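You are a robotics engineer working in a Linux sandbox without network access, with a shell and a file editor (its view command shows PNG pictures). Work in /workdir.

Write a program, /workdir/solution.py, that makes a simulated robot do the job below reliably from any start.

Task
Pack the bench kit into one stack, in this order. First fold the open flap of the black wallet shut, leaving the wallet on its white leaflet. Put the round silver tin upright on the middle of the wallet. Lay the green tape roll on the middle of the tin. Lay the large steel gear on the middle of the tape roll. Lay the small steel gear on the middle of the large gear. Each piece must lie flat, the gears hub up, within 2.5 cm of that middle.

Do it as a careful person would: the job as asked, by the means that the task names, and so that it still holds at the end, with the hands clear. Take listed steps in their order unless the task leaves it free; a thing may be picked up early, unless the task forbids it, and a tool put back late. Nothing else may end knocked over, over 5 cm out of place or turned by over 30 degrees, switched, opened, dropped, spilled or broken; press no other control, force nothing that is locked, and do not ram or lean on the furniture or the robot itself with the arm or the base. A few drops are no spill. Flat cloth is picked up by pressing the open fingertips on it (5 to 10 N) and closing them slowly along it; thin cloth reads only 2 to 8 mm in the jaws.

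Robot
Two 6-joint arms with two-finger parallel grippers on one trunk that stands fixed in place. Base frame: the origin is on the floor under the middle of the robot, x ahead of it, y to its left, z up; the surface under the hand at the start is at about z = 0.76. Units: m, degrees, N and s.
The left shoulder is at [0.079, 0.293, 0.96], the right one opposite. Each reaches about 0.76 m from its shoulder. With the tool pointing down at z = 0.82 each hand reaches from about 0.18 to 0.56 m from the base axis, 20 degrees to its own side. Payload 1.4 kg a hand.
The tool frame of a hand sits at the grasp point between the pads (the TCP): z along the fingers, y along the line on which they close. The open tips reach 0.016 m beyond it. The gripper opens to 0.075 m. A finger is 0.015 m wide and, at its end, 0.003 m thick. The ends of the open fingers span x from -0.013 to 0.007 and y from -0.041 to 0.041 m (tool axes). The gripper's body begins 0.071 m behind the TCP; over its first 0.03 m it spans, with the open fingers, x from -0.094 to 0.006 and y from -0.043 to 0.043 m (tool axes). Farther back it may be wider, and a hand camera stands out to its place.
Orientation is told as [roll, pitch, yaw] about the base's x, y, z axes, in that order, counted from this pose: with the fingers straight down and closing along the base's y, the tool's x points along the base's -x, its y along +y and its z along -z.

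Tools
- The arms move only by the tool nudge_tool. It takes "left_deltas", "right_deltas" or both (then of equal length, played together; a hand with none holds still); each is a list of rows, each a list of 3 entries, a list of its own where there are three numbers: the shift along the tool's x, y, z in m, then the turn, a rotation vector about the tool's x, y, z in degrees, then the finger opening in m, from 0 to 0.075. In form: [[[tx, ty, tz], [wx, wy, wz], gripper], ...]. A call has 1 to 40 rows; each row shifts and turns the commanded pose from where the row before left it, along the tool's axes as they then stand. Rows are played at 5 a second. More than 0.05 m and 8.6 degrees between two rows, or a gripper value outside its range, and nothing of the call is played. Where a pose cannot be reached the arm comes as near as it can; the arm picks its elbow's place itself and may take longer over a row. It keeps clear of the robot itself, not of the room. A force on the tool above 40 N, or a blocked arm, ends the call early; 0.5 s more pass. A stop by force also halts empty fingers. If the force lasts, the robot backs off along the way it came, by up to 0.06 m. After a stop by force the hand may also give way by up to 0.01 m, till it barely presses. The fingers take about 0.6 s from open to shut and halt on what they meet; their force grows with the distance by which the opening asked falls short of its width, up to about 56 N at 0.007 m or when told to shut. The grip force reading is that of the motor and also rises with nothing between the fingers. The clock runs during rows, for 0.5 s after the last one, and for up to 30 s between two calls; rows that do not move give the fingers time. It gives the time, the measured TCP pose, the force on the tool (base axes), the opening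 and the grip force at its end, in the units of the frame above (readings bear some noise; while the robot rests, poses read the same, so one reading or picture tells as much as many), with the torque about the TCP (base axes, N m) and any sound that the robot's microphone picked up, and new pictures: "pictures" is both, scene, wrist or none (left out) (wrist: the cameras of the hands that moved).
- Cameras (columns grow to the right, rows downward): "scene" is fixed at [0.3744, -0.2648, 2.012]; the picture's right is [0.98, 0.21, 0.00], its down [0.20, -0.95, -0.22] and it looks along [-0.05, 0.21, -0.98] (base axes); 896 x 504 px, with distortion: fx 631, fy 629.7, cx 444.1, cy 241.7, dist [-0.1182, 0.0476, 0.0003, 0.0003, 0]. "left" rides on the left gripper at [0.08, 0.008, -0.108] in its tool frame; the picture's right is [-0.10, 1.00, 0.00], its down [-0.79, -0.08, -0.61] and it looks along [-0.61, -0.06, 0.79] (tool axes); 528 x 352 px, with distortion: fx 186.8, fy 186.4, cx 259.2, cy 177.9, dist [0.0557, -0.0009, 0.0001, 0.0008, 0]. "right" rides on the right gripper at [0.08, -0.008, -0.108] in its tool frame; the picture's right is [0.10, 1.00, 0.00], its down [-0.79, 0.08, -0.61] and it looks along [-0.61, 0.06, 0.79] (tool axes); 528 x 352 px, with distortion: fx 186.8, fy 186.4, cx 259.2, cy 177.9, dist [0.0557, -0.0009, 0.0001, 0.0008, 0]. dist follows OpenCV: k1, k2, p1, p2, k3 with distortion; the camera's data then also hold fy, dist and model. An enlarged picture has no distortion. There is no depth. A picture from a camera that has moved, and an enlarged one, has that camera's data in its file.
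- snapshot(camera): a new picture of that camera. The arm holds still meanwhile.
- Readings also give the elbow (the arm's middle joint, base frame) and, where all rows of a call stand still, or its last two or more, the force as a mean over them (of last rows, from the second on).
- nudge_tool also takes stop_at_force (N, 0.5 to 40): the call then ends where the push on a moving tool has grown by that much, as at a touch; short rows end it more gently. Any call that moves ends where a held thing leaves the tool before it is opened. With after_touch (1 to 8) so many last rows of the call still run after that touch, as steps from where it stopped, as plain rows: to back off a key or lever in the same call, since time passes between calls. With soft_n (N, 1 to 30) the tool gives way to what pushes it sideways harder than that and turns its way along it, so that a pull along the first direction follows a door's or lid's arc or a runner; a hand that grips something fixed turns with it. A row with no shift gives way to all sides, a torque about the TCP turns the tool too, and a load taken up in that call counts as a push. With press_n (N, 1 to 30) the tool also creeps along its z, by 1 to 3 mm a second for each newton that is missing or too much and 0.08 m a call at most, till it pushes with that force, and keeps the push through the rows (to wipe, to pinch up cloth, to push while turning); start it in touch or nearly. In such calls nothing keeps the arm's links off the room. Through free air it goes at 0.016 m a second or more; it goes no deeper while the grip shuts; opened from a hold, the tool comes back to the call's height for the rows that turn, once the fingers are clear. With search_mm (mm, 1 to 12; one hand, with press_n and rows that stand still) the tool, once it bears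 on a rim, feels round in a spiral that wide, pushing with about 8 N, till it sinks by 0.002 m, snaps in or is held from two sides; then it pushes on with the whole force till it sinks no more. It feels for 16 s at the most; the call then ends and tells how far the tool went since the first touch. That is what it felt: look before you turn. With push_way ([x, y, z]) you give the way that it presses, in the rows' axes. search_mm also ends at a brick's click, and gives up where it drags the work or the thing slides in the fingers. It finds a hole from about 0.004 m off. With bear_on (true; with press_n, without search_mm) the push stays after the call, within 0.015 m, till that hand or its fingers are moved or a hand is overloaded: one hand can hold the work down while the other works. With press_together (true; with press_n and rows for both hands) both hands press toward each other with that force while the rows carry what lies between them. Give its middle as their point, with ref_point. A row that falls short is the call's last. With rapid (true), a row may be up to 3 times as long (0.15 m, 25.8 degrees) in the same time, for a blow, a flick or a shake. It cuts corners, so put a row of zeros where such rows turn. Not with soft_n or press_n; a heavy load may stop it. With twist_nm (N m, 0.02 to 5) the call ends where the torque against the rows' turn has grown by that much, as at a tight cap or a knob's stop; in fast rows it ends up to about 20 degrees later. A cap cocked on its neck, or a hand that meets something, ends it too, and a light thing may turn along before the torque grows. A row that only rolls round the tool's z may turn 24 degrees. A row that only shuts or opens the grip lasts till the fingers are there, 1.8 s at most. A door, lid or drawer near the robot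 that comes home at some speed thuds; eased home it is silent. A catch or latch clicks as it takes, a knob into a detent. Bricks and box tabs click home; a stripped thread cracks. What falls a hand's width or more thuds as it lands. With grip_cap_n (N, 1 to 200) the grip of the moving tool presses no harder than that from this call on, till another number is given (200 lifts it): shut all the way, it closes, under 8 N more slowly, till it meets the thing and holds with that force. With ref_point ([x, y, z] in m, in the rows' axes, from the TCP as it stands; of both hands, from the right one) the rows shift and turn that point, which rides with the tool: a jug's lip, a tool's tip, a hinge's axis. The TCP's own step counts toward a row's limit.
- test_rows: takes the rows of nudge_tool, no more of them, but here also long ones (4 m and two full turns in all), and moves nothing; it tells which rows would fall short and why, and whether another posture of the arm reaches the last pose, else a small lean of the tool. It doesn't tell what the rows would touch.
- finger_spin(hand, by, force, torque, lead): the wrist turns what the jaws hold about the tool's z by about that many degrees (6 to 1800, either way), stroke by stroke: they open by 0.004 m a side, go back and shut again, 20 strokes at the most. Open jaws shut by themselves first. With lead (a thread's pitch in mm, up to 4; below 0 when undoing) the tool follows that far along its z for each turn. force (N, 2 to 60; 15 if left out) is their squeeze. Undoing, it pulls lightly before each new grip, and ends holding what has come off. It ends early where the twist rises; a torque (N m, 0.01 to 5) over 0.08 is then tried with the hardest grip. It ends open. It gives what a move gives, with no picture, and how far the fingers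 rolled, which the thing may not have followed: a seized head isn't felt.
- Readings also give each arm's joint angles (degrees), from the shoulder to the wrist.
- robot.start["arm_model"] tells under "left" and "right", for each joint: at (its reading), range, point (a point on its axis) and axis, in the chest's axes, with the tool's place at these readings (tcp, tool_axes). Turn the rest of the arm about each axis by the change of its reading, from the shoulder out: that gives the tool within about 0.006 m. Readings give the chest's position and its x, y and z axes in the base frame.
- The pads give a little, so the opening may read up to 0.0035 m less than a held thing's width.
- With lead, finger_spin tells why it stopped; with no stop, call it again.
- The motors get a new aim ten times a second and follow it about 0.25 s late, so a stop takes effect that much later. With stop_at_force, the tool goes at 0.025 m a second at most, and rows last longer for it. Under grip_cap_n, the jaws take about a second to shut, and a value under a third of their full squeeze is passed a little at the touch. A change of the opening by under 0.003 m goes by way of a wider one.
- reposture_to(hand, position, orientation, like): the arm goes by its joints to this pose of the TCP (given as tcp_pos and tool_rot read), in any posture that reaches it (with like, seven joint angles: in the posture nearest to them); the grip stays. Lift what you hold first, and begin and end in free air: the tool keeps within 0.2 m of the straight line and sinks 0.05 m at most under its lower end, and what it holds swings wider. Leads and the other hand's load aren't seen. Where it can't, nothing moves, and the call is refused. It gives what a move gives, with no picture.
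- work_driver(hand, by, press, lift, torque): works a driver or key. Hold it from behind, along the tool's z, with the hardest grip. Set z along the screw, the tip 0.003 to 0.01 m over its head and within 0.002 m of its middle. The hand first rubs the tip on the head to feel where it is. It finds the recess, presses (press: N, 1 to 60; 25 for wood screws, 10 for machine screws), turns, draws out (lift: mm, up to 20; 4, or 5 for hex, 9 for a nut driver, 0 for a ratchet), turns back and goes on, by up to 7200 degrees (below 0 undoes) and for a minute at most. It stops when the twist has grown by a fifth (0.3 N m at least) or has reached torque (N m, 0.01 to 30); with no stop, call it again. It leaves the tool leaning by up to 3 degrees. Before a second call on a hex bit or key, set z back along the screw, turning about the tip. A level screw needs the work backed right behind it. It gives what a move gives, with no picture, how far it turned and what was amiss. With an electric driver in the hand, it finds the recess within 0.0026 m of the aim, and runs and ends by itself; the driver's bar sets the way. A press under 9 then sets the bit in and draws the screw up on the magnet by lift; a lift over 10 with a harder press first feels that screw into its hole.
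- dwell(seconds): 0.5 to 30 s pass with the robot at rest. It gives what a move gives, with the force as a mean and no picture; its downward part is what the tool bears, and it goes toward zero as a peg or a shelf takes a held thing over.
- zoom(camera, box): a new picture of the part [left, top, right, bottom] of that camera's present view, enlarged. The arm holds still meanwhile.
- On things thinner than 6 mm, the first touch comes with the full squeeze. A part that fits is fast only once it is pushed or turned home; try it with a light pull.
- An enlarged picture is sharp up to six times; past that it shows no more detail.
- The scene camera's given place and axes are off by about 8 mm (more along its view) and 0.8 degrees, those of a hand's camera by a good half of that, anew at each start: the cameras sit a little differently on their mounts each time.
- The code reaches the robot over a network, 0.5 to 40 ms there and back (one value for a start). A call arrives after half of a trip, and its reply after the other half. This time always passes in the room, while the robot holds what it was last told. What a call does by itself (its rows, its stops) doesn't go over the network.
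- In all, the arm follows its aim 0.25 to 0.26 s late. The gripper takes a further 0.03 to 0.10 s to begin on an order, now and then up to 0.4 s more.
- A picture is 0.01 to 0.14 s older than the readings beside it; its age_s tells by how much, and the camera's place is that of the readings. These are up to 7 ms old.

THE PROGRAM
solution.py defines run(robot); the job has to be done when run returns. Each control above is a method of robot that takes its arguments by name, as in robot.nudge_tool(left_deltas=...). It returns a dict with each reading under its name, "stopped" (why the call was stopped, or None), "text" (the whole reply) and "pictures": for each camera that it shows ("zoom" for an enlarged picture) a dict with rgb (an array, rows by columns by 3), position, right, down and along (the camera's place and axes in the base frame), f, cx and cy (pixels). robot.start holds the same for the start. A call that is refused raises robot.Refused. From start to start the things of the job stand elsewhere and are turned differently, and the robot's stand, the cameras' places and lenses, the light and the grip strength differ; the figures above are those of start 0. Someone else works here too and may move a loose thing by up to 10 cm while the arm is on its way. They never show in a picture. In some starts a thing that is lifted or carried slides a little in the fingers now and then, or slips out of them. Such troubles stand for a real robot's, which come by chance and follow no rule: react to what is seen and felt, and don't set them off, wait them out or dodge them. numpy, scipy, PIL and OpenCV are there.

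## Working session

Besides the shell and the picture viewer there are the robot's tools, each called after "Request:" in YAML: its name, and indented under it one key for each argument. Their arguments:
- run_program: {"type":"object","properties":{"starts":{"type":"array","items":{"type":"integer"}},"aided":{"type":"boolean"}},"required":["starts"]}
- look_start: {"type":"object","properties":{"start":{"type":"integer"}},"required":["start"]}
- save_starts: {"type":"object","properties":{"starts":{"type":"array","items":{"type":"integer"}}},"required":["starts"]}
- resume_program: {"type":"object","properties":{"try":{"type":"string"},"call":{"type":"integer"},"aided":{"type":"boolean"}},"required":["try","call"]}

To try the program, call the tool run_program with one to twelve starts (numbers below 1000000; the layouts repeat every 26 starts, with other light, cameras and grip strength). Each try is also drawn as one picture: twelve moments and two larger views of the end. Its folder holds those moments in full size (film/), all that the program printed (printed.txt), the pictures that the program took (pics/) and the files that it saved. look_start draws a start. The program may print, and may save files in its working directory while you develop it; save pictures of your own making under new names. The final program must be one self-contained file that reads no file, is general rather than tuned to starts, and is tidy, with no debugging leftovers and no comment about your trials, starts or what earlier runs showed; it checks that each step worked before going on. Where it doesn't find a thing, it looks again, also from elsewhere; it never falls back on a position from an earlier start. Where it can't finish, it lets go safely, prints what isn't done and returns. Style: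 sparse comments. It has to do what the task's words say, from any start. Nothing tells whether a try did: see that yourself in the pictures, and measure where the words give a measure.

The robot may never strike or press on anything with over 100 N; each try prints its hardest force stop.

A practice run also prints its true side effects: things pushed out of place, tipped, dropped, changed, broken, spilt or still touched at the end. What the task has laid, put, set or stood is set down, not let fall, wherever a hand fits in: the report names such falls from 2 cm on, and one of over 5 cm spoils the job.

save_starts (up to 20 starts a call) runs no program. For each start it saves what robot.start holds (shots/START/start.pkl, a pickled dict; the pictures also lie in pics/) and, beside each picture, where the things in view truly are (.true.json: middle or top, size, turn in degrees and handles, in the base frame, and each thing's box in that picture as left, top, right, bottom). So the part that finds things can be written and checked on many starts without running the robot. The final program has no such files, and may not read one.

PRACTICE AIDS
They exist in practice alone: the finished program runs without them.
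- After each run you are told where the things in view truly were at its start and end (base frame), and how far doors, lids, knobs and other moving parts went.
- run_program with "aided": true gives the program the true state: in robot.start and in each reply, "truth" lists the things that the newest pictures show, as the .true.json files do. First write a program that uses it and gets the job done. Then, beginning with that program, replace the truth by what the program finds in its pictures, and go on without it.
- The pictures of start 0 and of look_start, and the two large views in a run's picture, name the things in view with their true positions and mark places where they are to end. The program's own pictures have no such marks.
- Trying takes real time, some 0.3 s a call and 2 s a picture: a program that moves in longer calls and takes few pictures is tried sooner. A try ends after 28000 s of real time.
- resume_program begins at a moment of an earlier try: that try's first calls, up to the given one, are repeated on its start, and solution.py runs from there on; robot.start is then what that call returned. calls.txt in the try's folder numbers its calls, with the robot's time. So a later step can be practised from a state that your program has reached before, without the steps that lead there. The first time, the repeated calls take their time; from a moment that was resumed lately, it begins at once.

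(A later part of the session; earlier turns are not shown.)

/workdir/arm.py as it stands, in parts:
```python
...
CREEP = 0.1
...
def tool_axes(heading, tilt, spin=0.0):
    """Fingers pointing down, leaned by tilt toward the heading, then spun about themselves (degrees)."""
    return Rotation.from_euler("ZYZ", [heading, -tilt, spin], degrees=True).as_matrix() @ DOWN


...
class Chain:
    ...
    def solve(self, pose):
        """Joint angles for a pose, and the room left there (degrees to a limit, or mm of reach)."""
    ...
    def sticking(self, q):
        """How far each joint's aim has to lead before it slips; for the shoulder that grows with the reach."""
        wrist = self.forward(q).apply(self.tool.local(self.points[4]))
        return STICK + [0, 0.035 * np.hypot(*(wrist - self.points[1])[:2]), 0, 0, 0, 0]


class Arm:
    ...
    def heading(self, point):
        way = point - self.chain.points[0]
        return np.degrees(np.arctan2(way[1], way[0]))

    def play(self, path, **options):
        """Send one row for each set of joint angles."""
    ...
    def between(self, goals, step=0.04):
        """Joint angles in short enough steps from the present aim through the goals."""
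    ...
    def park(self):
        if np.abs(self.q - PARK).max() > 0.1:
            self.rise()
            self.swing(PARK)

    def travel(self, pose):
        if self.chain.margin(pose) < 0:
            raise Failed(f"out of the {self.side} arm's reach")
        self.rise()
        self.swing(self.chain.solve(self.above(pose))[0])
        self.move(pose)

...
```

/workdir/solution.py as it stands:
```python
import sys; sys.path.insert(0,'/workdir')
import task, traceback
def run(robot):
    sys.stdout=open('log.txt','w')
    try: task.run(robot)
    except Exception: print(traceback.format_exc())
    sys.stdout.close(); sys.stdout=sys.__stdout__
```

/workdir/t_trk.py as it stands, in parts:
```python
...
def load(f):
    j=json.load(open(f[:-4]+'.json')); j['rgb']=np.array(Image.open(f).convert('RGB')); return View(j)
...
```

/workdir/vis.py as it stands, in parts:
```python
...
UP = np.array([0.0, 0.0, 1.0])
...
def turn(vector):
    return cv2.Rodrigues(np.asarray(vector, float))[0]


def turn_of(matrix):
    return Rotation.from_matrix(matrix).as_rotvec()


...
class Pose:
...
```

```bash
cd /workdir && ls runs | tail -12; cut -c1-170 runs/025_start11/log.txt | grep -v "follow" | head -120
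```

```text
023_start1
023_start20
024_start1
024_start20
025_start0
025_start11
025_start17
025_start2
025_start4
025_start5
025_start7
025_start8
fingers left 0.992 [-5.1  5.2  3.5]
fingers right 0.986 [ 0.1  1.6 -4. ]
scene wallet 0.993 [0.571 0.109 0.771] yaw 64.9 angle 153.6
wallet left 0.988 off [-21.7  -9.6  -5.3] angle 150.5 skew [ 0.1 -4.9  0.8]
{'side': 'left', 'turned': -50, 'tilt': 62, 'spin': 70, 'across': -0.022, 'slant': np.float64(0.15), 'gap': 50, 'room': 28, 'low': 32, 'risk': 9.7} (0, 28, -45, 0, 32) 60
wallet right 0.947 off [-9.2 14.5 20.6] angle 147.7 skew [-4.6  1.2  0.2]
      stall 5.0(-6.6) 0.4(0.4) 1.6(6.2) 0.9(3.3) [4.1 2.2]
pinned [4.  2.  0.5] [-3.3 -1.9  2.1]
viewpoint 4.45 [-84.   9. 110.] [0. 0. 0.]
wallet left 0.901 off [-5.9 -0.7 -3.9] angle 149.2 skew [-0.4 -2.9 -1.5]
      lower 0.7(0.7) [-0.7  0.3]
under [-0.564 -0.493 -0.921] [-6.3  0.8  0.8]
scene wallet 0.953 [0.573 0.114 0.771] yaw 70.3 angle 38.0
wallet left 0.994 off [-19.3  -9.9  -4.7] angle 37.2 skew [-2.9 -1.4 -0.1]
FAILED something is in the way of the left hand
scene wallet 0.985 [0.571 0.112 0.771] yaw 71.5 angle 35.1
wallet left 0.999 off [-19.5  -9.1  -4.4] angle 34.7 skew [-3.3 -1.2 -0.2]
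FAILED something is in the way of the left hand
scene wallet 0.953 [0.57  0.111 0.771] yaw 72.0 angle 35.0
wallet left 0.999 off [-18.2  -6.6  -4.3] angle 33.0 skew [-3.3 -1.3 -0.4]
      stall 2.9(2.9) 2.6(4.7) 2.9(4.3) [-1.3  1.6]
pressed [-1.3  1.6  2.9] [ 3.9 -1.5  4.3]
scene wallet 0.986 [0.57  0.112 0.771] yaw 73.8 angle 1.2
wallet left 0.997 off [-18.7 -10.8  -6. ] angle 0.0 skew [-2.  -1.9 -0. ]
dragged [-6.3 -0.7  0. ] -8.9
scene wallet 0.987 [0.569 0.112 0.771] yaw 73.9 angle 0.0
found green tape roll [ 0.409 -0.14   0.759] 0.966
found large gear [ 0.545 -0.257  0.76 ] 0.676
found small gear [ 0.361 -0.008  0.76 ] 0.636
found silver tin [0.495 0.217 0.754] 0.993
PLAN silver tin left 0.0 24 24
see silver tin 0.897 off [-18.2 -16.3  -8.9] lean [0.4 1.3]
see silver tin 0.885 off [ 2.6 -0.8  1.4] lean [1.1 1.8]
at grip [-2.2  1.  -2.2] [-1.3  0.4  1.9]
gripped 70.7
see silver tin 0.924 off [-0.317 -0.598  0.001] lean [1.3 1.9]
wallet left 0.99 off [-15.6 -15.6  -2.4] angle 0.0 skew [-2.9 -1.4  0.1]
place 0 miss [-11.3 -16.9 -44.6] tip [ 1.6 -0.4]
see silver tin 0.952 off [ 0.067 -0.12  -0.022] lean [2.5 0.9]
wallet left 1.0 off [ 0.675  0.532 -0.286] angle 0.0 skew [-3.7 -1.4 -0. ]
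place 1 miss [ 7.5 -3.9 -1.5] tip [1.1 0.5]
see silver tin 0.95 off [0.634 0.213 0.236] lean [3.2 0. ]
wallet left 1.0 off [ 1.4 -0.6 -1.1] angle 0.0 skew [-3.9 -1.2 -0.4]
place 2 miss [ 8.1 -5.9 -2.1] tip [0.7 1.2]
see silver tin 0.961 off [ 0.065 -0.084 -0.289] lean [3.5 0.8]
wallet left 0.994 off [-0.179  0.026 -0.599] angle 0.0 skew [-4.  -1.  -0.3]
place 3 miss [ 6.7 -3.2 -2.7] tip [0.571 0.286]
see silver tin 0.952 off [ 0.183 -0.082  0.026] lean [ 3.7 -0.3]
wallet left 1.0 off [-0.528  0.123 -0.205] angle 0.0 skew [-3.9 -0.9 -0.4]
place 4 miss [ 4.7 -3.5 -3.3] tip [0.2 1.2]
      stall 1.6(2.1) 2.4(2.9) 1.9(2.4) 0.9(1.4) 1.1(1.6) [1.8 0.3]
see silver tin 0.954 off [-1.1 -0.1  0.3] lean [2.7 0.4]
wallet left 0.991 off [-0.   1.3 -1.6] angle 0.0 skew [-3.7 -1.  -1.3]
place 5 miss [-0.6  1.5 -3.1] tip [1.  0.6]
scene wallet 0.992 [0.568 0.114 0.771] yaw 74.2 angle 0.0
stacked? silver tin 0.796 [ -1.  -11.5  -0.2]
found green tape roll [ 0.409 -0.139  0.759] 0.964
PLAN green tape roll left -30.0 24 24
see green tape roll 0.948 off [-11.9  -8.4  -2.5] lean [1.2 1.4]
see green tape roll 0.955 off [-1.1 -1.8  1.7] lean [1.4 1.3]
      lower 9.1(1.1) -0.1(-0.1) [-0.1 -0.1]
at grip [-0.101 -0.113 -0.125] [-0.9  0.9  0. ]
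gripped 59.5
see green tape roll 0.944 off [ 0.3 -0.7  2.5] lean [-0.235  0.119]
see silver tin 0.809 off [-14.1 -12.1  -5. ] lean [0.012 0.502]
place 0 miss [-16.7 -11.2 -59. ] tip [0.246 0.384]
see green tape roll 0.938 off [-0.308 -0.025  0.209] lean [0.183 0.629]
see silver tin 0.846 off [-0.7 -3.1  0.2] lean [0.263 0.2  ]
place 1 miss [ -0.3  -5.1 -11.4] tip [ 0.08  -0.429]
      stall 1.7(1.7) 2.2(2.7) 3.1(3.6) 2.1(2.6) 1.7(2.2) [-2.6 -1.2]
see green tape roll 0.965 off [-0.476  0.192  0.452] lean [-0.186  0.359]
see silver tin 0.862 off [ 2.4 -3.   1.5] lean [ 0.367 -0.44 ]
place 2 miss [ 5.1 -2.  -0.7] tip [ 0.553 -0.799]
see green tape roll 0.937 off [ 0.351 -0.212 -0.265] lean [0.701 0.063]
see silver tin 0.892 off [-0.024  0.058 -0.23 ] lean [ 0.459 -0.549]
place 3 miss [  1.9  -1.7 -10.2] tip [-0.242 -0.612]
      stall 1.0(1.0) 0.8(1.3) 1.8(2.3) 1.4(1.9) 0.5(1.0) 1.0(1.5) 1.0(1.5) [-1.   0.1]
see green tape roll 0.941 off [-0.25   0.272  0.105] lean [ 0.23 -0.78]
see silver tin 0.873 off [ 1.3 -0.9  0.4] lean [ 0.1 -1. ]
place 4 miss [ 2.  -1.  -0.8] tip [-0.112 -0.241]
scene wallet 0.95 [0.569 0.11  0.771] yaw 76.1 angle 0.0
stacked? green tape roll 0.969 [ -2.  -10.1  29.4]
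      on silver tin 0.708 [-3.2  6.7 29. ]
found large gear [ 0.545 -0.257  0.76 ] 0.673
PLAN large gear right 15.0 36 36
see large gear 0.79 off [ -4.1 -15.4  10.8] lean [ 2.7 -4.2]
see large gear 0.836 off [-0.7 -3.7  1. ] lean [ 2.8 -4.4]
      lower 8.1(0.1) -0.8(-0.8) [-1.9  0.5]
at grip [-1.9  0.5 -0.8] [-3.3  0.1  2.6]
gripped 50.3
see large gear 0.659 off [ 1.8  1.4 -1. ] lean [-0.433  0.851]
see green tape roll 0.935 off [-14.2   3.2  13.3] lean [ 6.2 -3.1]
place 0 miss [ -4.5   3.9 -34. ] tip [ 6.6 -3.9]
see large gear 0.802 off [-1.3 -1.   0.2] lean [ 6.  -2.9]
see green tape roll 0.923 off [ 1.2 -2.5  1.6] lean [ 6.2 -2.8]
place 1 miss [ 3.7 -0.8 -0.1] tip [0.178 0.054]
scene wallet 0.927 [0.568 0.111 0.771] yaw 78.6 angle 0.0
stacked? large gear 0.807 [ -4.1 -10.8  46.7]
      on green tape roll 0.929 [-4.2  0.6 17.9]
found small gear [ 0.361 -0.008  0.76 ] 0.628
PLAN small gear left 30.0 24 24
see small gear 0.793 off [-11.6  -6.2  -4.8] lean [1.8 1.4]
see small gear 0.839 off [-1.1 -0.4  1.6] lean [1.9 1.4]
      lower 8.2(0.2) 0.2(0.2) [-0.5  0.2]
at grip [-0.482  0.237  0.161] [-1.2  1.   2.5]
gripped 38.8
see small gear 0.703 off [-0.605 -0.472 -0.197] lean [0.5 1.1]
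see large gear 0.645 off [-15.1 -11.   -4.8] lean [1.5 1.9]
place 0 miss [ -5.  -18.7 -48.3] tip [0.922 0.828]
see small gear 0.784 off [-0.46   0.192  0.333] lean [1.9 2.5]
see large gear 0.691 off [-0.8 -1.3  0.4] lean [1.8 2.1]
place 1 miss [ 5.3 -3.3 -7.4] tip [-0.05  -0.416]
see small gear 0.791 off [-0.215  0.287  0.217] lean [1.5 2.3]
see large gear 0.737 off [-0.168  0.49   0.382] lean [1.9 2.6]
place 2 miss [ 5.4 -2.9 -4.4] tip [0.342 0.302]
see small gear 0.773 off [ 0.412  0.023 -0.118] lean [1.8 1.8]
see large gear 0.705 off [ 0.142 -0.278  0.187] lean [1.9 2.5]
place 3 miss [ 3.6 -1.  -9.3] tip [0.043 0.693]
      lower -0.8(-0.8) [-2.5  2.8]
see small gear 0.805 off [-0.086  0.147 -0.179] lean [1.8 1.8]
```

```bash
cd /workdir && head -60 runs/025_start11/calls.txt | cut -c1-200; ls runs/025_start11 | head -80
```

```text
1 2.6 s nudge_tool
2 7.1 s nudge_tool
3 7.2 s snapshot
4 7.2 s zoom
5 7.4 s snapshot
6 7.4 s zoom
7 7.6 s snapshot
8 14.4 s zoom
9 19.5 s nudge_tool
10 20.4 s nudge_tool
11 20.4 s zoom
12 30.7 s nudge_tool
13 36.1 s nudge_tool
14 37.4 s nudge_tool
15 37.5 s zoom
16 40.8 s nudge_tool
17 43.0 s nudge_tool
18 44.5 s nudge_tool
19 45.5 s nudge_tool
20 46.6 s nudge_tool
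21 47.3 s nudge_tool
22 48.1 s nudge_tool
23 52.6 s nudge_tool
24 53.5 s nudge_tool
25 53.5 s zoom
26 57.0 s nudge_tool
27 58.1 s nudge_tool
28 58.1 s zoom
29 59.0 s nudge_tool
30 60.0 s nudge_tool
31 60.9 s nudge_tool
32 61.7 s nudge_tool
33 61.7 s zoom
34 62.8 s nudge_tool
35 63.8 s nudge_tool
36 64.7 s nudge_tool
37 65.6 s nudge_tool
38 66.6 s nudge_tool
39 67.5 s nudge_tool
40 68.4 s nudge_tool
41 69.4 s nudge_tool
42 70.3 s nudge_tool
43 71.2 s nudge_tool
44 72.2 s nudge_tool
45 73.1 s nudge_tool
46 74.0 s nudge_tool
47 74.1 s zoom
48 76.0 s nudge_tool
49 77.2 s nudge_tool
50 82.1 s nudge_tool
51 83.6 s nudge_tool
52 84.5 s nudge_tool
53 85.4 s nudge_tool
54 86.3 s nudge_tool
55 87.3 s nudge_tool
56 88.4 s nudge_tool
57 89.6 s nudge_tool
58 94.5 s nudge_tool
59 94.5 s snapshot
60 95.5 s zoom
calls.txt
d01_scene.jpg
d02_hand.jpg
d03_hand.jpg
d04_hand.jpg
d05_peekoutside.jpg
d06_peekunder.jpg
d07_peekleave.jpg
d08_scene.jpg
d09_hand.jpg
d10_scene.jpg
d11_hand.jpg
d12_scene.jpg
d13_hand.jpg
d14_scene.jpg
d15_hand.jpg
d16_scene.jpg
d17_piece.jpg
d18_piece.jpg
d19_piece.jpg
d20_hand.jpg
d21_piece.jpg
d22_hand.jpg
d23_piece.jpg
d24_hand.jpg
d25_piece.jpg
d26_hand.jpg
d27_piece.jpg
d28_hand.jpg
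d29_piece.jpg
d30_hand.jpg
d31_scene.jpg
d32_stack.jpg
d33_piece.jpg
d34_piece.jpg
d35_piece.jpg
d36_piece.jpg
d37_piece.jpg
d38_piece.jpg
d39_piece.jpg
d40_piece.jpg
d41_piece.jpg
d42_piece.jpg
d43_piece.jpg
d44_piece.jpg
d45_scene.jpg
d46_stack.jpg
d47_piece.jpg
d48_piece.jpg
d49_piece.jpg
d50_piece.jpg
d51_piece.jpg
d52_piece.jpg
d53_scene.jpg
d54_stack.jpg
d55_piece.jpg
d56_piece.jpg
d57_piece.jpg
d58_piece.jpg
d59_piece.jpg
d60_piece.jpg
d61_piece.jpg
d62_piece.jpg
d63_piece.jpg
d64_piece.jpg
d65_piece.jpg
d66_piece.jpg
d67_piece.jpg
d68_piece.jpg
d69_piece.jpg
d70_piece.jpg
d71_piece.jpg
d72_piece.jpg
d73_piece.jpg
d74_piece.jpg
film
film.png
log.txt
pics
printed.txt
```

```bash
cd /workdir && ls runs/023_start1 runs/024_start1; cat t_lag5.py; cat t_lag4.py; head -c 2500 runs/024_start1/log.txt
```

```text
runs/023_start1:
calls.txt
data.pkl
film
film.png
pics
printed.txt
solution.py

runs/024_start1:
calls.txt
film
film.png
log.txt
pics
printed.txt
solution.py
import pickle,numpy as np
from scipy.optimize import least_squares
from PIL import Image,ImageDraw
np.set_printoptions(precision=2,suppress=True,linewidth=200)
im=Image.new('RGB',(1500,520),'white');d=ImageDraw.Draw(im)
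for s in (1,20):
    D=pickle.load(open(f'runs/023_start{s}/data.pkl','rb'))
    for tag in (0,1):
        A=np.degrees([x[1] for x in D if x[0]==tag]);Q=np.degrees([x[2] for x in D if x[0]==tag])
        L=A-Q;dq=np.diff(Q,axis=0);da=np.diff(A,axis=0)
        for j in range(6):
            ox,oy=125+250*j,130+260*tag
            d.line([ox-120,oy,ox+120,oy],fill='gray');d.line([ox,oy-120,ox,oy+120],fill='gray')
            for i in range(len(dq)):
                x,y=ox+np.clip(dq[i,j],-1.5,1.5)*80,oy-L[i+1,j]*100
                d.ellipse([x-2,y-2,x+2,y+2],fill='red' if s==1 else 'blue')
im.save('m.png')
import pickle,numpy as np
from arm import *
from lib0 import start
class R: pass
np.set_printoptions(precision=2,suppress=True,linewidth=200)
for s in (1,20):
    r=R();r.start=start(s);a=Arm(r,'left')
    D=pickle.load(open(f'runs/023_start{s}/data.pkl','rb'))
    for tag in (0,1):
        A=np.degrees([d[1] for d in D if d[0]==tag]);Q=np.degrees([d[2] for d in D if d[0]==tag])
        L=A-Q
        print(s,tag,'mid',(np.percentile(L,92,0)+np.percentile(L,8,0))/2,'half',(np.percentile(L,92,0)-np.percentile(L,8,0))/2,'q',Q.mean(0))
travel [ 0.3 -2.1  0.1]
0.002 rms [0.726 0.669 0.542] max [1.3 1.2 1.3]
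0.006 rms [0.849 0.893 0.905] max [1.8 1.5 1.7]
0.015 rms [1.2 1.  1.5] max [2.2 1.6 2.7]
      lower 12.9(0.4) 6.8(0.6) 3.6(-0.2) 0.9(0.3) -2.1(-0.0) -5.7(-0.6) [-0.3  0.9]
      lower 1.0(0.1) 0.1(0.1) [-0.9 -0.2]
travel [-0.2 -0.4  1.9]
0.002 rms [1.1 1.  2.4] max [2.  1.8 4.5]
0.006 rms [0.7 0.6 2.6] max [1.1 0.9 4.3]
0.015 rms [1.1 0.8 1. ] max [1.8 1.3 1.5]
      lower 12.5(-2.3) 6.4(0.3) 2.6(-0.8) -0.2(0.2) -1.3(1.9) -3.9(0.4) -5.1(0.9) -9.9(-3.9) [-1.5 -0.4]
      lower 3.9(2.6) -0.5(-1.4) [-0.7 -0.3]
```

```bash
cd /workdir && for s in 2 7 8 17; do echo == $s; grep -E "place|lower|stall|FAILED|PLAN|STOP" runs/025_start$s/log.txt | cut -c1-130 | head -42; done
```

```text
== 2
      stall 18.0(0.7) 8.4(0.4) -0.6(-0.6) -2.9(2.7) -4.1(3.8) -4.4(3.7) [ 2.7 -1.3]
      lower 0.7(0.7) [ 1.  -0.5]
      stall -1.4(-1.4) -2.4(4.0) -2.8(3.6) -2.7(4.1) [-3.4 -3.7]
PLAN silver tin right -15.0 27 27
place 0 miss [  6.4  20.8 -46.9] tip [ 1.1 -1.9]
place 1 miss [ 3.2  1.9 -1.1] tip [-0.936 -0.203]
PLAN green tape roll right 0.0 24 24
      lower 5.3(-2.7) -1.8(-1.8) [-2.1 -2.2]
place 0 miss [  5.6  15.  -41.7] tip [ 2.6 -3.9]
place 1 miss [ 4.9  3.9 -0.3] tip [-0.037 -0.716]
place 2 miss [ 7.5  4.8 -4.2] tip [ 0.128 -0.23 ]
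place 3 miss [ 5.3  4.2 -4.1] tip [ 0.459 -0.062]
place 4 miss [ 6.   3.4 -4.8] tip [ 0.077 -0.271]
place 5 miss [ 5.3  4.5 -5. ] tip [0.015 0.229]
place 6 miss [ 6.6  4.1 -3.6] tip [-0.255 -0.029]
place 7 miss [ 6.1  4.5 -4.1] tip [-0.152  0.046]
      stall 13.7(-3.0) 5.8(-2.2) 0.3(0.3) 0.0(4.7) -0.4(3.6) -0.4(4.0) [-1.7 -1.1]
FAILED the green tape roll could not be lined up with the stack
PLAN green tape roll right 0.0 24 24
      lower 5.6(-2.4) -1.3(-1.3) [-0.4 -1.2]
place 0 miss [  7.6  11.4 -40.6] tip [ 2.8 -4.2]
place 1 miss [ 1.7  5.  -1.5] tip [-0.692  0.744]
place 2 miss [ 7.3  5.9 -3.1] tip [-0.71   0.865]
place 3 miss [ 5.1  3.3 -3.7] tip [ 0.706 -0.426]
place 4 miss [ 5.7  1.9 -2.5] tip [-0.12   0.131]
place 5 miss [ 7.2  3.3 -2.7] tip [-0.191  0.108]
place 6 miss [ 4.9  5.3 -2.3] tip [-0.044 -0.411]
place 7 miss [ 4.3  5.3 -3.9] tip [-0.278  0.305]
      stall 13.5(-4.1) 4.8(-3.2) -0.2(-0.0) -0.2(5.0) -0.5(3.7) -0.7(3.8) [-0.4 -2.3]
FAILED the green tape roll could not be lined up with the stack
PLAN green tape roll right 0.0 24 24
      lower 6.3(-1.7) -2.7(-2.7) [-3.6 -2.4]
place 0 miss [  2.8  11.1 -38. ] tip [ 1.9 -4.3]
place 1 miss [ 4.9  5.6 -0.2] tip [ 1.1 -0.3]
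place 2 miss [ 6.6  4.1 -0.3] tip [ 0.31  -0.527]
place 3 miss [ 7.5  4.5 -1.5] tip [-0.002 -0.091]
place 4 miss [ 6.5  4.4 -1.2] tip [ 0.081 -0.105]
place 5 miss [ 6.1  4.6 -1. ] tip [ 0.167 -0.055]
place 6 miss [ 5.9  4.2 -1.1] tip [ 0.159 -0.355]
place 7 miss [ 6.6  4.5 -2.1] tip [-0.042  0.233]
      stall 9.0(-5.9) -0.8(-0.8) -1.2(4.6) -1.4(3.8) -1.6(3.8) [-2.5 -1.3]
FAILED the green tape roll could not be lined up with the stack
== 7
      stall 12.0(-6.1) 3.1(3.1) 2.9(4.8) 2.4(3.5) 2.2(3.8) [4.8 4.6]
      lower 6.0(-2.0) 1.5(1.5) -0.3(-0.3) [1.6 0.6]
FAILED something is in the way of the left hand
      stall 13.6(5.6) 6.1(-3.5) 5.0(5.0) 4.7(3.7) 4.2(3.5) [3.6 0.9]
PLAN silver tin left -15.0 45 45
place 0 miss [ 32.8 -15.6 -53.5] tip [1.5 0.2]
place 1 miss [-5.5  2.8 -4.8] tip [0.2 1.1]
place 2 miss [-0.   1.1 -4.6] tip [1.  1.3]
      stall 4.0(4.4) 3.3(3.3) 3.1(3.6) [ 5.6 -2.5]
place 3 miss [-5.8  5.6 -2.6] tip [1.3 1.2]
place 4 miss [ 7.4 -5.5 -8.4] tip [-1.3 -2. ]
place 5 miss [ 2.1 -3.  -5.4] tip [-0.543  0.186]
      stall 3.3(3.3) 3.1(3.6) 2.9(3.4) [ 5.6 -1.4]
place 6 miss [-6.1  4.1 -3.5] tip [0.684 0.85 ]
place 7 miss [ 6.3 -2.3 -6.7] tip [-0.788 -0.691]
      stall 2.5(-5.5) -0.2(2.3) -0.6(4.6) -1.0(3.6) [ 4.  -0.9]
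FAILED the silver tin could not be lined up with the stack
PLAN silver tin left -30.0 48 48
place 0 miss [ 27.2 -14.1 -51.9] tip [ 1.1 -1.8]
place 1 miss [ 7.6 -7.2 -6.3] tip [-0.075 -0.575]
      stall 3.0(-5.8) 0.4(2.4) -0.1(4.5) -0.3(3.8) [ 4.1 -1.6]
FAILED the silver tin has slid too far in the fingers
    self.place()
  File "/workdir/task.py", line 269, in place
== 8
      stall 9.7(-2.2) 0.2(0.2) -0.7(4.1) -0.9(3.8) -1.1(3.8) [ 1.6 -4.5]
STOP time: 55.1
FAILED the right arm did not get through (stopped in row 20 (right hand): the force on the tool passed its limit at 40 N (the read
      stall 66.4(27.1) [ 7.3 -6.2]
      lower 5.8(5.8) 2.1(0.3) 0.8(0.8) [3.3 0.8]
      stall 10.2(2.2) 4.6(4.6) 4.6(4.0) 4.1(3.5) [-0.4 -0. ]
      stall 31.7(3.5) 12.2(0.5) 5.7(5.7) 5.3(3.6) [-1.4  1.1]
PLAN silver tin left 0.0 24 24
place 0 miss [ 18.1 -18.8 -48.7] tip [-3.1 -2.4]
place 1 miss [ -6.4   5.8 -32. ] tip [-0.59   0.092]
place 2 miss [ -2.8   6.1 -28.4] tip [-0.769 -0.131]
place 3 miss [ -3.4   3.9 -24.2] tip [-0.901 -0.307]
place 4 miss [ -4.7   4.6 -29.7] tip [0.5 1.1]
place 5 miss [ -5.2   3.9 -34.5] tip [0.29  0.443]
place 6 miss [ -5.    5.3 -33.4] tip [ 0.112 -0.087]
place 7 miss [ -4.2   2.8 -28. ] tip [-0.559 -0.318]
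      stall 38.7(8.8) 34.6(-0.1) 20.2(5.6) 16.0(8.0) 10.7(-1.3) 6.4(6.4) 0.8(-1.6) 1.1(5.3) -0.9(2.0) -1.4(3.5) [ 3.4 -2.6]
FAILED the silver tin could not be lined up with the stack
PLAN silver tin right 0.0 24 24
place 0 miss [  20.    12.7 -106. ] tip [0.997 0.079]
place 1 miss [  1.1  -1.3 -10.5] tip [ 0.205 -0.344]
      stall 1.4(1.4) 0.7(4.3) 0.3(3.6) -0.2(3.5) [4.9 3.6]
place 2 miss [-4.5 -3.3 -0.6] tip [-0.756  0.431]
place 3 miss [ 6.6  5.7 -6.1] tip [ 1.8 -1.9]
place 4 miss [ 3.4  2.1 -9.3] tip [ 0.111 -0.796]
      stall 1.3(1.3) 1.2(4.9) 0.5(3.3) 0.4(3.9) [4.7 3.1]
place 5 miss [-6.  -4.3 -0.2] tip [-0.873  0.273]
place 6 miss [ 6.1  4.6 -2.2] tip [ 1.4 -1.3]
place 7 miss [ 6.2  3.2 -3.1] tip [ 0.3 -1.1]
      stall 0.6(-8.3) -1.0(3.4) -1.3(3.7) -1.6(3.7) [-1.1 -0.8]
FAILED the silver tin could not be lined up with the stack
    self.place()
  File "/workdir/task.py", line 271, in place
== 17
FAILED no hand can get behind the wallet's flap
      stall -6.3(-14.3) -10.5(0.8) -11.2(3.8) -10.8(4.2) -11.8(3.0) [2.3 2.8]
      stall 7.9(-0.1) 7.2(7.2) 7.1(3.9) [ 2.5 -2.4]
      stall 6.8(6.8) 6.5(3.7) [ 5.1 -2.2]
PLAN silver tin left 0.0 39 39
place 0 miss [  5.    2.  -39.3] tip [ 0.9 -5.3]
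place 1 miss [11.1 -5.6 -0.6] tip [0.092 0.649]
place 2 miss [ 7.3 -3.  -0.9] tip [ 0.391 -0.116]
place 3 miss [ 8.3 -4.5 -0.2] tip [0.014 0.253]
place 4 miss [ 7.4 -3.9 -0.2] tip [-0.182  0.364]
place 5 miss [ 8.2 -2.5 -0.1] tip [0.28  0.515]
place 6 miss [ 7.1 -3.1 -0.2] tip [ 0.014 -0.167]
place 7 miss [ 9.3 -3.7 -0.2] tip [0.149 0.273]
      stall 4.2(-8.8) -0.2(0.6) -0.2(5.0) -0.7(3.5) -0.9(3.8) [2.8 0.1]
FAILED the silver tin could not be lined up with the stack
PLAN silver tin left -15.0 39 39
place 0 miss [  2.9   1.9 -43.2] tip [ 1.3 -3.5]
place 1 miss [ 8.3 -5.2 -0.2] tip [ 0.905 -0.655]
place 2 miss [ 5.5 -3.8 -0.4] tip [-0.249 -0.582]
place 3 miss [11.7 -3.8 -0. ] tip [-0.365  0.349]
place 4 miss [10.3 -1.5 -0.5] tip [-0.225 -0.029]
place 5 miss [ 7.2 -4.3 -0.1] tip [0.625 0.458]
place 6 miss [ 7.2 -5.1 -0.1] tip [ 0.132 -0.287]
place 7 miss [ 7.4 -4.7  0.1] tip [0.167 0.215]
      stall 4.1(-8.7) 0.0(0.9) -0.4(4.6) -0.5(3.9) -0.8(3.7) [ 4.  -2.4]
FAILED the silver tin could not be lined up with the stack
    self.place()
  File "/workdir/task.py", line 271, in place
```

```bash
cd /workdir && python3 t_lag4.py; python3 t_lag5.py; cat runs/023_start1/solution.py; cat runs/024_start1/solution.py
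```

```text
1 0 mid [ 0.01 -0.05 -0.2  -0.01 -0.03 -0.05] half [0.25 0.83 0.58 0.33 0.5  0.34] q [20.62 18.15 94.54 47.27 90.29  0.24]
1 1 mid [-0.02 -0.08 -0.17 -0.03 -0.12  0.02] half [0.24 0.98 0.71 0.39 0.41 0.33] q [21.   44.8  66.74 20.54 90.39 -0.65]
20 0 mid [ 0.09 -0.05  0.06 -0.2   0.    0.07] half [0.26 0.79 0.65 0.43 0.4  0.3 ] q [20.55 18.13 94.4  47.44 90.26  0.12]
20 1 mid [-0.   -0.06 -0.13 -0.1  -0.06 -0.01] half [0.25 1.09 0.75 0.42 0.37 0.37] q [21.   44.76 66.78 20.64 90.37 -0.63]
import sys; sys.path.insert(0,'/workdir')
from task import *
import pickle
def run(robot):
    arms=[Arm(robot,'left'),Arm(robot,'right')]
    a,b=arms; b.park()
    rng=np.random.default_rng(1); D=[]
    def rec(tag): D.append((tag,a.aim.copy(),a.q.copy(),np.array(a.reply['left_joint angles']),a.force.copy()))
    for tag,(p,tilt) in enumerate([([.42,.15,.93],20),([.62,0.08,.93],48)]):
        p=np.array(p); a.travel(Pose(p,tool_axes(a.heading(p),tilt))); base=a.aim.copy(); rec(tag)
        way=np.ones(6)
        for i in range(45):
            flip=rng.random(6)<0.22
            way=np.where(flip,-way,way); off=a.aim-base
            way=np.where(np.abs(off)>np.radians(3.2),-np.sign(off),way)
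            step=np.radians(np.where(flip,rng.uniform(0.8,2.4,6),rng.uniform(0.1,0.8,6)))*way
            a.play(a.between([a.aim+step],0.048)); rec(tag)
            pickle.dump(D,open("data.pkl","wb"))
            if i%15==14:
                a.play([a.aim]*3); rec(tag)
    pickle.dump(D,open('data.pkl','wb'))
import sys; sys.path.insert(0,'/workdir')
from task import *
def run(robot):
    sys.stdout=open('log.txt','w')
    arms=[Arm(robot,'left'),Arm(robot,'right')]
    a,b=arms; b.park()
    rng=np.random.default_rng(1)
    for tag,(p,tilt) in enumerate([([.33,.15,.90],15),([.62,0.08,.92],48)]):
        p=np.array(p); ax=tool_axes(a.heading(p),tilt); a.travel(Pose(p,ax)); log('travel',(a.pose.pos-p)*1e3)
        for size in (0.002,0.006,0.015):
            E=[]
            for i in range(7):
                g=p+rng.normal(size=3)*size*0.7; a.move(Pose(g,ax),step=0.007); E.append((a.pose.pos-g)*1e3)
            log(size,'rms',np.sqrt(np.mean(np.square(E),0)),'max',np.abs(E).max(0))
        a.move(Pose(p+.02*UP,ax)); a.lower(p-0.01*UP+[.004,.002,0],0.006)
        a.move(Pose(p+.0*UP,ax)); a.lower(p-0.004*UP+[-.004,.002,0])
    sys.stdout.close(); sys.stdout=sys.__stdout__
```

View /workdir/m.png

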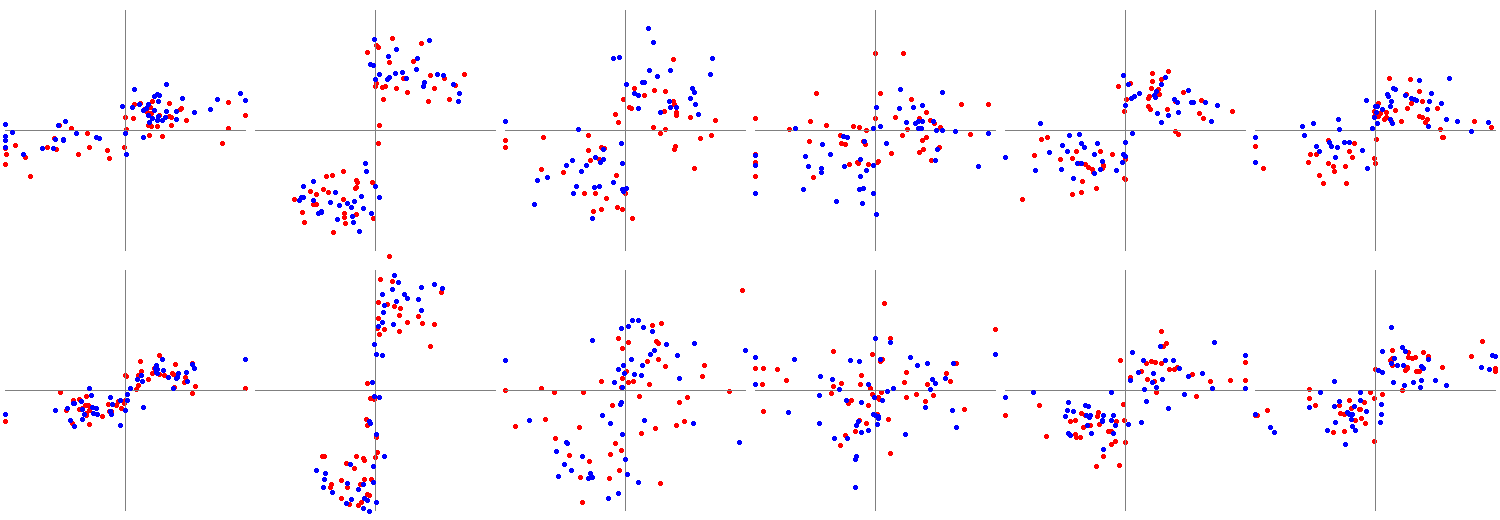

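```bash
cd /workdir && cat > t_lag6.py <<'E'
import pickle,numpy as np
from PIL import Image,ImageDraw
np.set_printoptions(precision=2,suppress=True,linewidth=200)
im=Image.new('RGB',(1500,520),'white');d=ImageDraw.Draw(im)
for s in (1,20):
    D=pickle.load(open(f'runs/023_start{s}/data.pkl','rb'))
    for tag in (0,1):
        A=np.degrees([x[1] for x in D if x[0]==tag]);Q=np.degrees([x[2] for x in D if x[0]==tag]);J=np.array([x[3] for x in D if x[0]==tag])[:,[0,1,3,4,5,6]]
        print(s,tag,'J-Q mean',(J-Q).mean(0),'sd',(J-Q).std(0))
        L=A-J+(J-Q).mean(0);dq=np.diff(J,axis=0)
        for j in range(6):
            ox,oy=125+250*j,130+260*tag
            d.line([ox-120,oy,ox+120,oy],fill='gray');d.line([ox,oy-120,ox,oy+120],fill='gray')
            for i in range(len(dq)):
                x,y=ox+np.clip(dq[i,j],-1.5,1.5)*80,oy-L[i+1,j]*100
                d.ellipse([x-2,y-2,x+2,y+2],fill='red' if s==1 else 'blue')
        if s==1 and tag==1:
            for i in range(len(A)): print(i,np.r_[A[i,1],J[i,1],Q[i,1]],np.r_[A[i,2],J[i,2],Q[i,2]],np.r_[A[i,3],J[i,3],Q[i,3]])
im.save('m.png')
E
python3 t_lag6.py
```

```text
1 0 J-Q mean [0.01 0.   0.   0.   0.01 0.  ] sd [0.04 0.04 0.05 0.06 0.05 0.04]
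1 1 J-Q mean [ 0.   -0.    0.01  0.    0.01 -0.  ] sd [0.03 0.05 0.09 0.07 0.06 0.04]
0 [43.55 42.8  42.75] [66.56 65.8  65.91] [21.89 22.7  22.64]
1 [43.8  43.1  43.06] [67.15 66.9  66.9 ] [21.03 21.2  21.25]
2 [43.98 43.1  43.1 ] [67.61 67.6  67.68] [20.76 20.8  20.73]
3 [44.11 43.2  43.26] [67.88 67.7  67.7 ] [20.5  20.7  20.75]
4 [44.54 43.8  43.81] [68.42 68.1  68.12] [19.93 20.3  20.38]
5 [45.11 44.   44.03] [66.08 67.5  67.48] [21.35 20.6  20.49]
6 [45.83 44.8  44.86] [65.75 66.2  66.12] [21.78 21.5  21.52]
7 [44.82 44.8  44.76] [64.95 65.7  65.67] [22.55 22.5  22.46]
8 [44.36 44.7  44.65] [64.31 64.8  64.97] [21.29 21.2  21.07]
9 [43.61 44.4  44.4 ] [64.03 64.3  64.4 ] [21.03 21.2  21.12]
10 [45.13 44.5  44.52] [63.75 64.4  64.36] [20.54 20.5  20.58]
11 [45.61 44.9  44.93] [63.33 63.4  63.32] [20.11 20.2  20.25]
12 [46.34 45.6  45.68] [63.44 63.6  63.36] [19.8  20.   20.13]
13 [46.76 46.   45.92] [63.93 63.6  63.64] [19.48 19.9  19.89]
14 [46.53 46.   45.97] [64.2  64.3  64.32] [18.89 18.8  18.79]
15 [45.87 45.9  45.96] [64.76 64.3  64.25] [18.76 18.8  18.83]
16 [45.87 45.9  45.96] [64.76 64.3  64.28] [18.76 18.8  18.8 ]
17 [45.51 45.9  45.86] [65.38 65.2  65.25] [18.57 18.7  18.72]
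18 [44.74 45.8  45.79] [66.13 65.7  65.65] [19.23 19.3  19.35]
19 [44.33 45.5  45.48] [66.53 66.1  66.06] [19.91 19.7  19.74]
20 [44.19 45.3  45.32] [64.51 64.6  64.52] [20.67 20.9  20.86]
21 [43.77 44.7  44.75] [64.31 64.4  64.22] [20.81 20.8  20.91]
22 [46.01 45.3  45.34] [66.69 65.8  65.7 ] [21.35 21.2  21.27]
23 [46.24 45.7  45.65] [66.82 66.1  66.16] [21.98 22.   21.93]
24 [46.78 46.4  46.35] [67.15 66.4  66.5 ] [22.24 22.4  22.32]
25 [46.2  46.3  46.29] [67.8  67.7  67.81] [22.72 22.5  22.41]
26 [45.46 46.2  46.14] [68.24 68.5  68.55] [21.39 21.3  21.19]
27 [47.65 46.3  46.32] [68.55 68.9  68.94] [21.06 20.8  20.67]
28 [47.08 46.3  46.36] [69.06 69.1  69.12] [20.26 20.4  20.37]
29 [45.53 46.2  46.24] [69.41 69.8  69.77] [20.01 20.   19.95]
30 [44.91 45.8  45.82] [69.75 69.8  69.72] [19.91 19.9  19.89]
31 [44.69 45.6  45.63] [69.91 69.9  69.83] [19.76 19.7  19.71]
32 [44.69 45.5  45.58] [69.91 69.9  69.79] [19.76 19.7  19.78]
33 [44.26 44.9  44.92] [69.57 70.   70.01] [22.01 21.4  21.41]
34 [43.9  44.8  44.79] [69.19 69.9  69.83] [22.47 22.2  22.3 ]
35 [45.43 44.8  44.82] [68.76 69.6  69.64] [20.77 20.6  20.56]
36 [45.95 45.2  45.14] [68.34 68.6  68.64] [20.43 20.8  20.73]
37 [43.77 45.   44.92] [67.73 67.7  67.75] [20.29 21.   20.92]
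38 [43.44 44.3  44.38] [67.21 67.4  67.24] [19.93 20.4  20.49]
39 [45.55 44.5  44.45] [66.75 67.6  67.68] [19.14 19.1  19.08]
40 [43.99 44.5  44.47] [66.34 66.8  66.82] [18.58 19.   18.89]
41 [43.87 44.5  44.5 ] [66.16 66.7  66.7 ] [18.86 18.7  18.72]
42 [43.36 44.4  44.41] [67.08 66.8  66.66] [19.39 19.4  19.45]
43 [42.9  43.9  43.99] [67.4  67.3  67.16] [19.93 19.8  19.97]
44 [42.69 43.4  43.36] [65.51 66.5  66.63] [20.68 20.2  20.17]
45 [42.05 43.1  43.02] [66.32 66.3  66.48] [21.16 21.1  21.04]
46 [41.93 42.6  42.67] [66.84 66.9  66.78] [21.29 21.2  21.27]
47 [41.77 42.5  42.44] [65.34 66.2  66.22] [21.6  21.3  21.25]
48 [41.77 42.5  42.44] [65.34 66.1  66.15] [21.6  21.3  21.32]
20 0 J-Q mean [-0.    0.03  0.02 -0.04  0.   -0.01] sd [0.03 0.05 0.07 0.06 0.04 0.05]
20 1 J-Q mean [-0.    0.04 -0.01 -0.02 -0.   -0.  ] sd [0.03 0.04 0.08 0.07 0.06 0.04]
```

View /workdir/m.png

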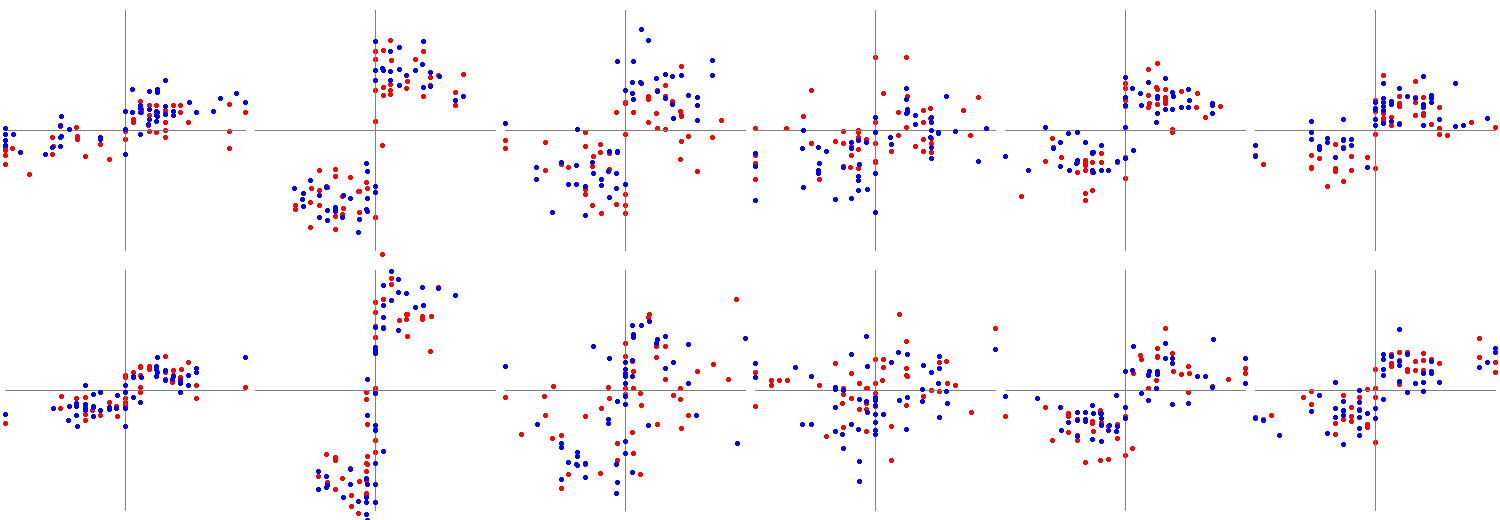

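```bash
cd /workdir && cp arm.py old/arm_ctx6.py && cp task.py old/task_ctx6.py && cat > solution.py <<'E'
import sys; sys.path.insert(0,'/workdir')
from task import *
import pickle
def move(self, variant, *poses, step=0.02):
    path, last = [], (self.here if variant==0 else self.pose)
    before = self.chain.solve(last)[0]
    most = self.chain.sticking(before)
    lag = self.aim - self.q
    lead = np.clip(lag, -most, most)
    hi=lo=np.ones(6)
    if variant==2:
        hi=np.where(self.lead>0.9*most,np.clip(lag/most,0.7,1.3),1); lo=np.where(self.lead<-0.9*most,np.clip(-lag/most,0.7,1.3),1)
        lead=np.clip(lag,-most*lo,most*hi)
    for pose in poses:
        spin = turn_of(pose.axes @ last.axes.T)
        count = int(np.ceil(max(np.linalg.norm(pose.pos - last.pos) / step, np.linalg.norm(spin) / 0.1, 1)))
        for t in np.arange(1, count + 1) / count:
            q, room = self.chain.solve(Pose(last.pos + t * (pose.pos - last.pos), turn(t * spin) @ last.axes))
            most = self.chain.sticking(q)
            ahead = np.clip(lead + (1 / CREEP - 1) * (q - before), -most*lo, most*hi)
            if abs(ahead - lead)[1] > 0.006:
                path.append(before + ahead)
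            path.append(q + ahead)
            before, lead = q, ahead
        last = pose
    self.play(self.between(path))
    self.lead=lead
    self.axes = last.axes
def run(robot):
    arms=[Arm(robot,'left'),Arm(robot,'right')]
    a,b=arms; b.park(); D=[]
    for tag,(p,tilt) in enumerate([([.40,.12,.92],24),([.52,0.05,.92],33),([.62,0.08,.92],48)]):
        p=np.array(p); ax=tool_axes(a.heading(p),tilt); a.travel(Pose(p+.048*UP,ax))
        for cyc in range(3):
            for variant in range(3):
                rng=np.random.default_rng(cyc+10*tag)
                for k,(z,lat) in enumerate([(16,15),(1.5,3),(-4,1),(12,5),(12,4),(1.5,2),(48,0)]):
                    an=rng.uniform(0,6.28)
                    g=np.r_[a.pose.pos[:2]+lat*1e-3*np.array([np.cos(an),np.sin(an)]),p[2]+z*1e-3]
                    if k==6: g[:2]=p[:2]
                    if k==2: g[2]=a.pose.pos[2]-0.004
                    q0,aim0=a.q.copy(),a.aim.copy()
                    move(a,variant,Pose(g,ax),step=0.012 if k in(0,6) else 0.005)
                    D.append(dict(tag=tag,variant=variant,k=k,err=(a.pose.pos-g)*1e3,q0=q0,aim0=aim0,q=a.q.copy(),aim=a.aim.copy(),goal=a.chain.solve(Pose(g,ax))[0],band=a.chain.sticking(a.q),rot=np.degrees(turn_of(a.pose.axes@ax.T)),force=a.force))
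        pickle.dump(D,open('data.pkl','wb'))
E
```

```text
(no output)
```

Request:
run_program:
  starts: [2,17]

```text
start 2: the program ran to its end; ended at 249 s after 196 calls; force stops 0; side effects: none; picture: runs/026_start2/film.png
truly, at the start (base frame, m): wallet flap middle [0.564, -0.1, 0.792], turned to 149.2 degrees (shut 0.0, open 175.0); grease tin middle [0.43, 0.15, 0.773], turned -90.0 degrees; wallet middle [0.51, -0.012, 0.767], turned -59.0 degrees; insulating tape middle [0.321, -0.054, 0.769], turned -143.0 degrees; grease tin lid middle [0.43, 0.15, 0.784], turned -90.0 degrees; large spur gear middle [0.392, -0.149, 0.768], turned 180.0 degrees; small spur gear middle [0.328, 0.146, 0.768], turned -103.0 degrees; measuring jug middle [0.39, -0.53, 0.858], turned -90.0 degrees; parts leaflet middle [0.521, -0.002, 0.762], its own corners [[0.417, 0.031, 0.76], [0.422, 0.021, 0.761], [0.559, 0.093, 0.763], [0.556, 0.103, 0.76]], 52% lying open; ultrasonic bath timer knob middle [0.545, -0.524, 0.792], turned to 0.0 degrees (shut 0.0, open 270.0); motor lead middle [0.567, 0.206, 0.766]; pinion middle [0.593, 0.171, 0.79], turned to -0.0 degrees (shut 0.0, open 360.0); five-way motor plug middle [0.562, 0.234, 0.764], turned -13.0 degrees; brass-pinion round stepper motor middle [0.592, 0.173, 0.771], turned -146.0 degrees; hollow-ended pulley middle [0.588, 0.249, 0.79], turned to 0.0 degrees (shut 0.0, open 360.0); ferrite-lead round stepper motor middle [0.59, 0.249, 0.77], turned -91.0 degrees
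truly, at the end (base frame, m): wallet flap middle [0.564, -0.1, 0.792], turned to 149.2 degrees (shut 0.0, open 175.0); grease tin middle [0.43, 0.15, 0.773], turned -90.0 degrees; wallet middle [0.51, -0.012, 0.767], turned -59.0 degrees; insulating tape middle [0.321, -0.054, 0.769], turned -143.0 degrees; grease tin lid middle [0.43, 0.15, 0.784], turned -90.0 degrees; large spur gear middle [0.392, -0.149, 0.768], turned 180.0 degrees; small spur gear middle [0.328, 0.146, 0.768], turned -103.0 degrees; end-stop block middle [0.654, 0.104, 0.773], turned -90.0 degrees; pinion middle [0.642, 0.159, 0.784], turned to -0.0 degrees (shut 0.0, open 360.0); pinion middle [0.593, 0.171, 0.79], turned to -0.0 degrees (shut 0.0, open 360.0); end-stop lead middle [0.647, 0.163, 0.782]; thick guide rod middle [0.677, 0.09, 0.765], turned -91.0 degrees; thick guide rod middle [0.688, 0.083, 0.765], turned -91.0 degrees; black-faced round stepper motor middle [0.641, 0.162, 0.768], turned -160.0 degrees; brass-pinion round stepper motor middle [0.592, 0.173, 0.771], turned -146.0 degrees; thin guide rod middle [0.697, 0.039, 0.764], turned -91.0 degrees
truly, parts that move: wallet flap turns from 0 (shut) to 175 (open) degrees: 149.2 at the start, 149.2 to 149.2 on the way, 149.2 at the end; ultrasonic bath timer knob turns from 0 (shut) to 270 (open) degrees: 0 at the start, 0 to 0 on the way, 0 at the end; pinion turns from 0 (shut) to 360 (open) degrees: -0 at the start, -0 to -0 on the way, -0 at the end; hollow-ended pulley turns from 0 (shut) to 360 (open) degrees: 0 at the start, 0 to 0 on the way, 0 at the end; pinion turns from 0 (shut) to 360 (open) degrees: -0 at the start, -0 to -0 on the way, -0 at the end; pinion turns from 0 (shut) to 360 (open) degrees: -0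 at the start, -0 to -0 on the way, -0 at the end

start 17: the program ran to its end; ended at 252 s after 196 calls; force stops 0; side effects: none; picture: runs/026_start17/film.png
truly, at the start (base frame, m): wallet flap middle [0.704, 0.08, 0.792], turned to 149.2 degrees (shut 0.0, open 175.0); grease tin middle [0.48, 0.2, 0.773], turned -90.0 degrees; wallet middle [0.601, 0.08, 0.767], turned 0.0 degrees; insulating tape middle [0.424, -0.013, 0.769], turned -135.0 degrees; grease tin lid middle [0.48, 0.2, 0.784], turned -90.0 degrees; large spur gear middle [0.465, -0.206, 0.768], turned -170.0 degrees; small spur gear middle [0.49, 0.076, 0.768], turned 28.0 degrees; parts leaflet middle [0.598, 0.095, 0.762], its own corners [[0.515, 0.024, 0.76], [0.527, 0.022, 0.761], [0.538, 0.177, 0.763], [0.528, 0.18, 0.76]], 52% lying open; motor lead middle [0.617, 0.256, 0.766]; pinion middle [0.643, 0.221, 0.79], turned to -0.0 degrees (shut 0.0, open 360.0); five-way motor plug middle [0.612, 0.284, 0.764], turned -13.0 degrees; brass-pinion round stepper motor middle [0.642, 0.223, 0.771], turned -146.0 degrees; tester power key middle [0.614, -0.2, 0.814], slid to -0.0 (shut 0.0, open 0.002); hollow-ended pulley middle [0.638, 0.299, 0.79], turned to 0.0 degrees (shut 0.0, open 360.0); tester run key middle [0.614, -0.231, 0.814], slid to -0.0 (shut 0.0, open 0.002); ferrite-lead round stepper motor middle [0.64, 0.299, 0.77], turned -91.0 degrees
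truly, at the end (base frame, m): wallet flap middle [0.704, 0.08, 0.792], turned to 149.2 degrees (shut 0.0, open 175.0); grease tin middle [0.48, 0.2, 0.773], turned -90.0 degrees; wallet middle [0.601, 0.08, 0.767], turned 0.0 degrees; insulating tape middle [0.424, -0.013, 0.769], turned -135.0 degrees; grease tin lid middle [0.48, 0.2, 0.784], turned -90.0 degrees; large spur gear middle [0.465, -0.206, 0.768], turned -170.0 degrees; small spur gear middle [0.49, 0.076, 0.768], turned 28.0 degrees; parts leaflet middle [0.598, 0.095, 0.762], its own corners [[0.515, 0.024, 0.76], [0.527, 0.022, 0.761], [0.538, 0.177, 0.763], [0.528, 0.18, 0.76]], 52% lying open; end-stop block middle [0.704, 0.154, 0.773], turned -90.0 degrees; pinion middle [0.643, 0.221, 0.79], turned to -0.0 degrees (shut 0.0, open 360.0); pinion middle [0.692, 0.209, 0.784], turned to -0.0 degrees (shut 0.0, open 360.0); thick guide rod middle [0.727, 0.141, 0.765], turned -91.0 degrees; thin guide rod middle [0.747, 0.089, 0.764], turned -91.0 degrees; thick guide rod middle [0.738, 0.133, 0.765], turned -91.0 degrees; end-stop lead middle [0.697, 0.213, 0.782]; brass-pinion round stepper motor middle [0.642, 0.223, 0.771], turned -146.0 degrees
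truly, parts that move: wallet flap turns from 0 (shut) to 175 (open) degrees: 149.2 at the start, 149.2 to 149.2 on the way, 149.2 at the end; pinion turns from 0 (shut) to 360 (open) degrees: -0 at the start, -0 to -0 on the way, -0 at the end; tester power key slides from 0 (shut) to 2 (open) mm: -0 at the start, -0 to -0 on the way, -0 at the end; hollow-ended pulley turns from 0 (shut) to 360 (open) degrees: 0 at the start, 0 to 0 on the way, 0 at the end; tester run key slides from 0 (shut) to 2 (open) mm: -0 at the start, -0 to -0 on the way, -0 at the end; pinion turns from 0 (shut) to 360 (open) degrees: -0 at the start, -0 to -0 on the way, -0 at the end; pinion turns from 0 (shut) to 360 (open) degrees: -0 at the start, -0 to -0 on the way, -0 at the end
```

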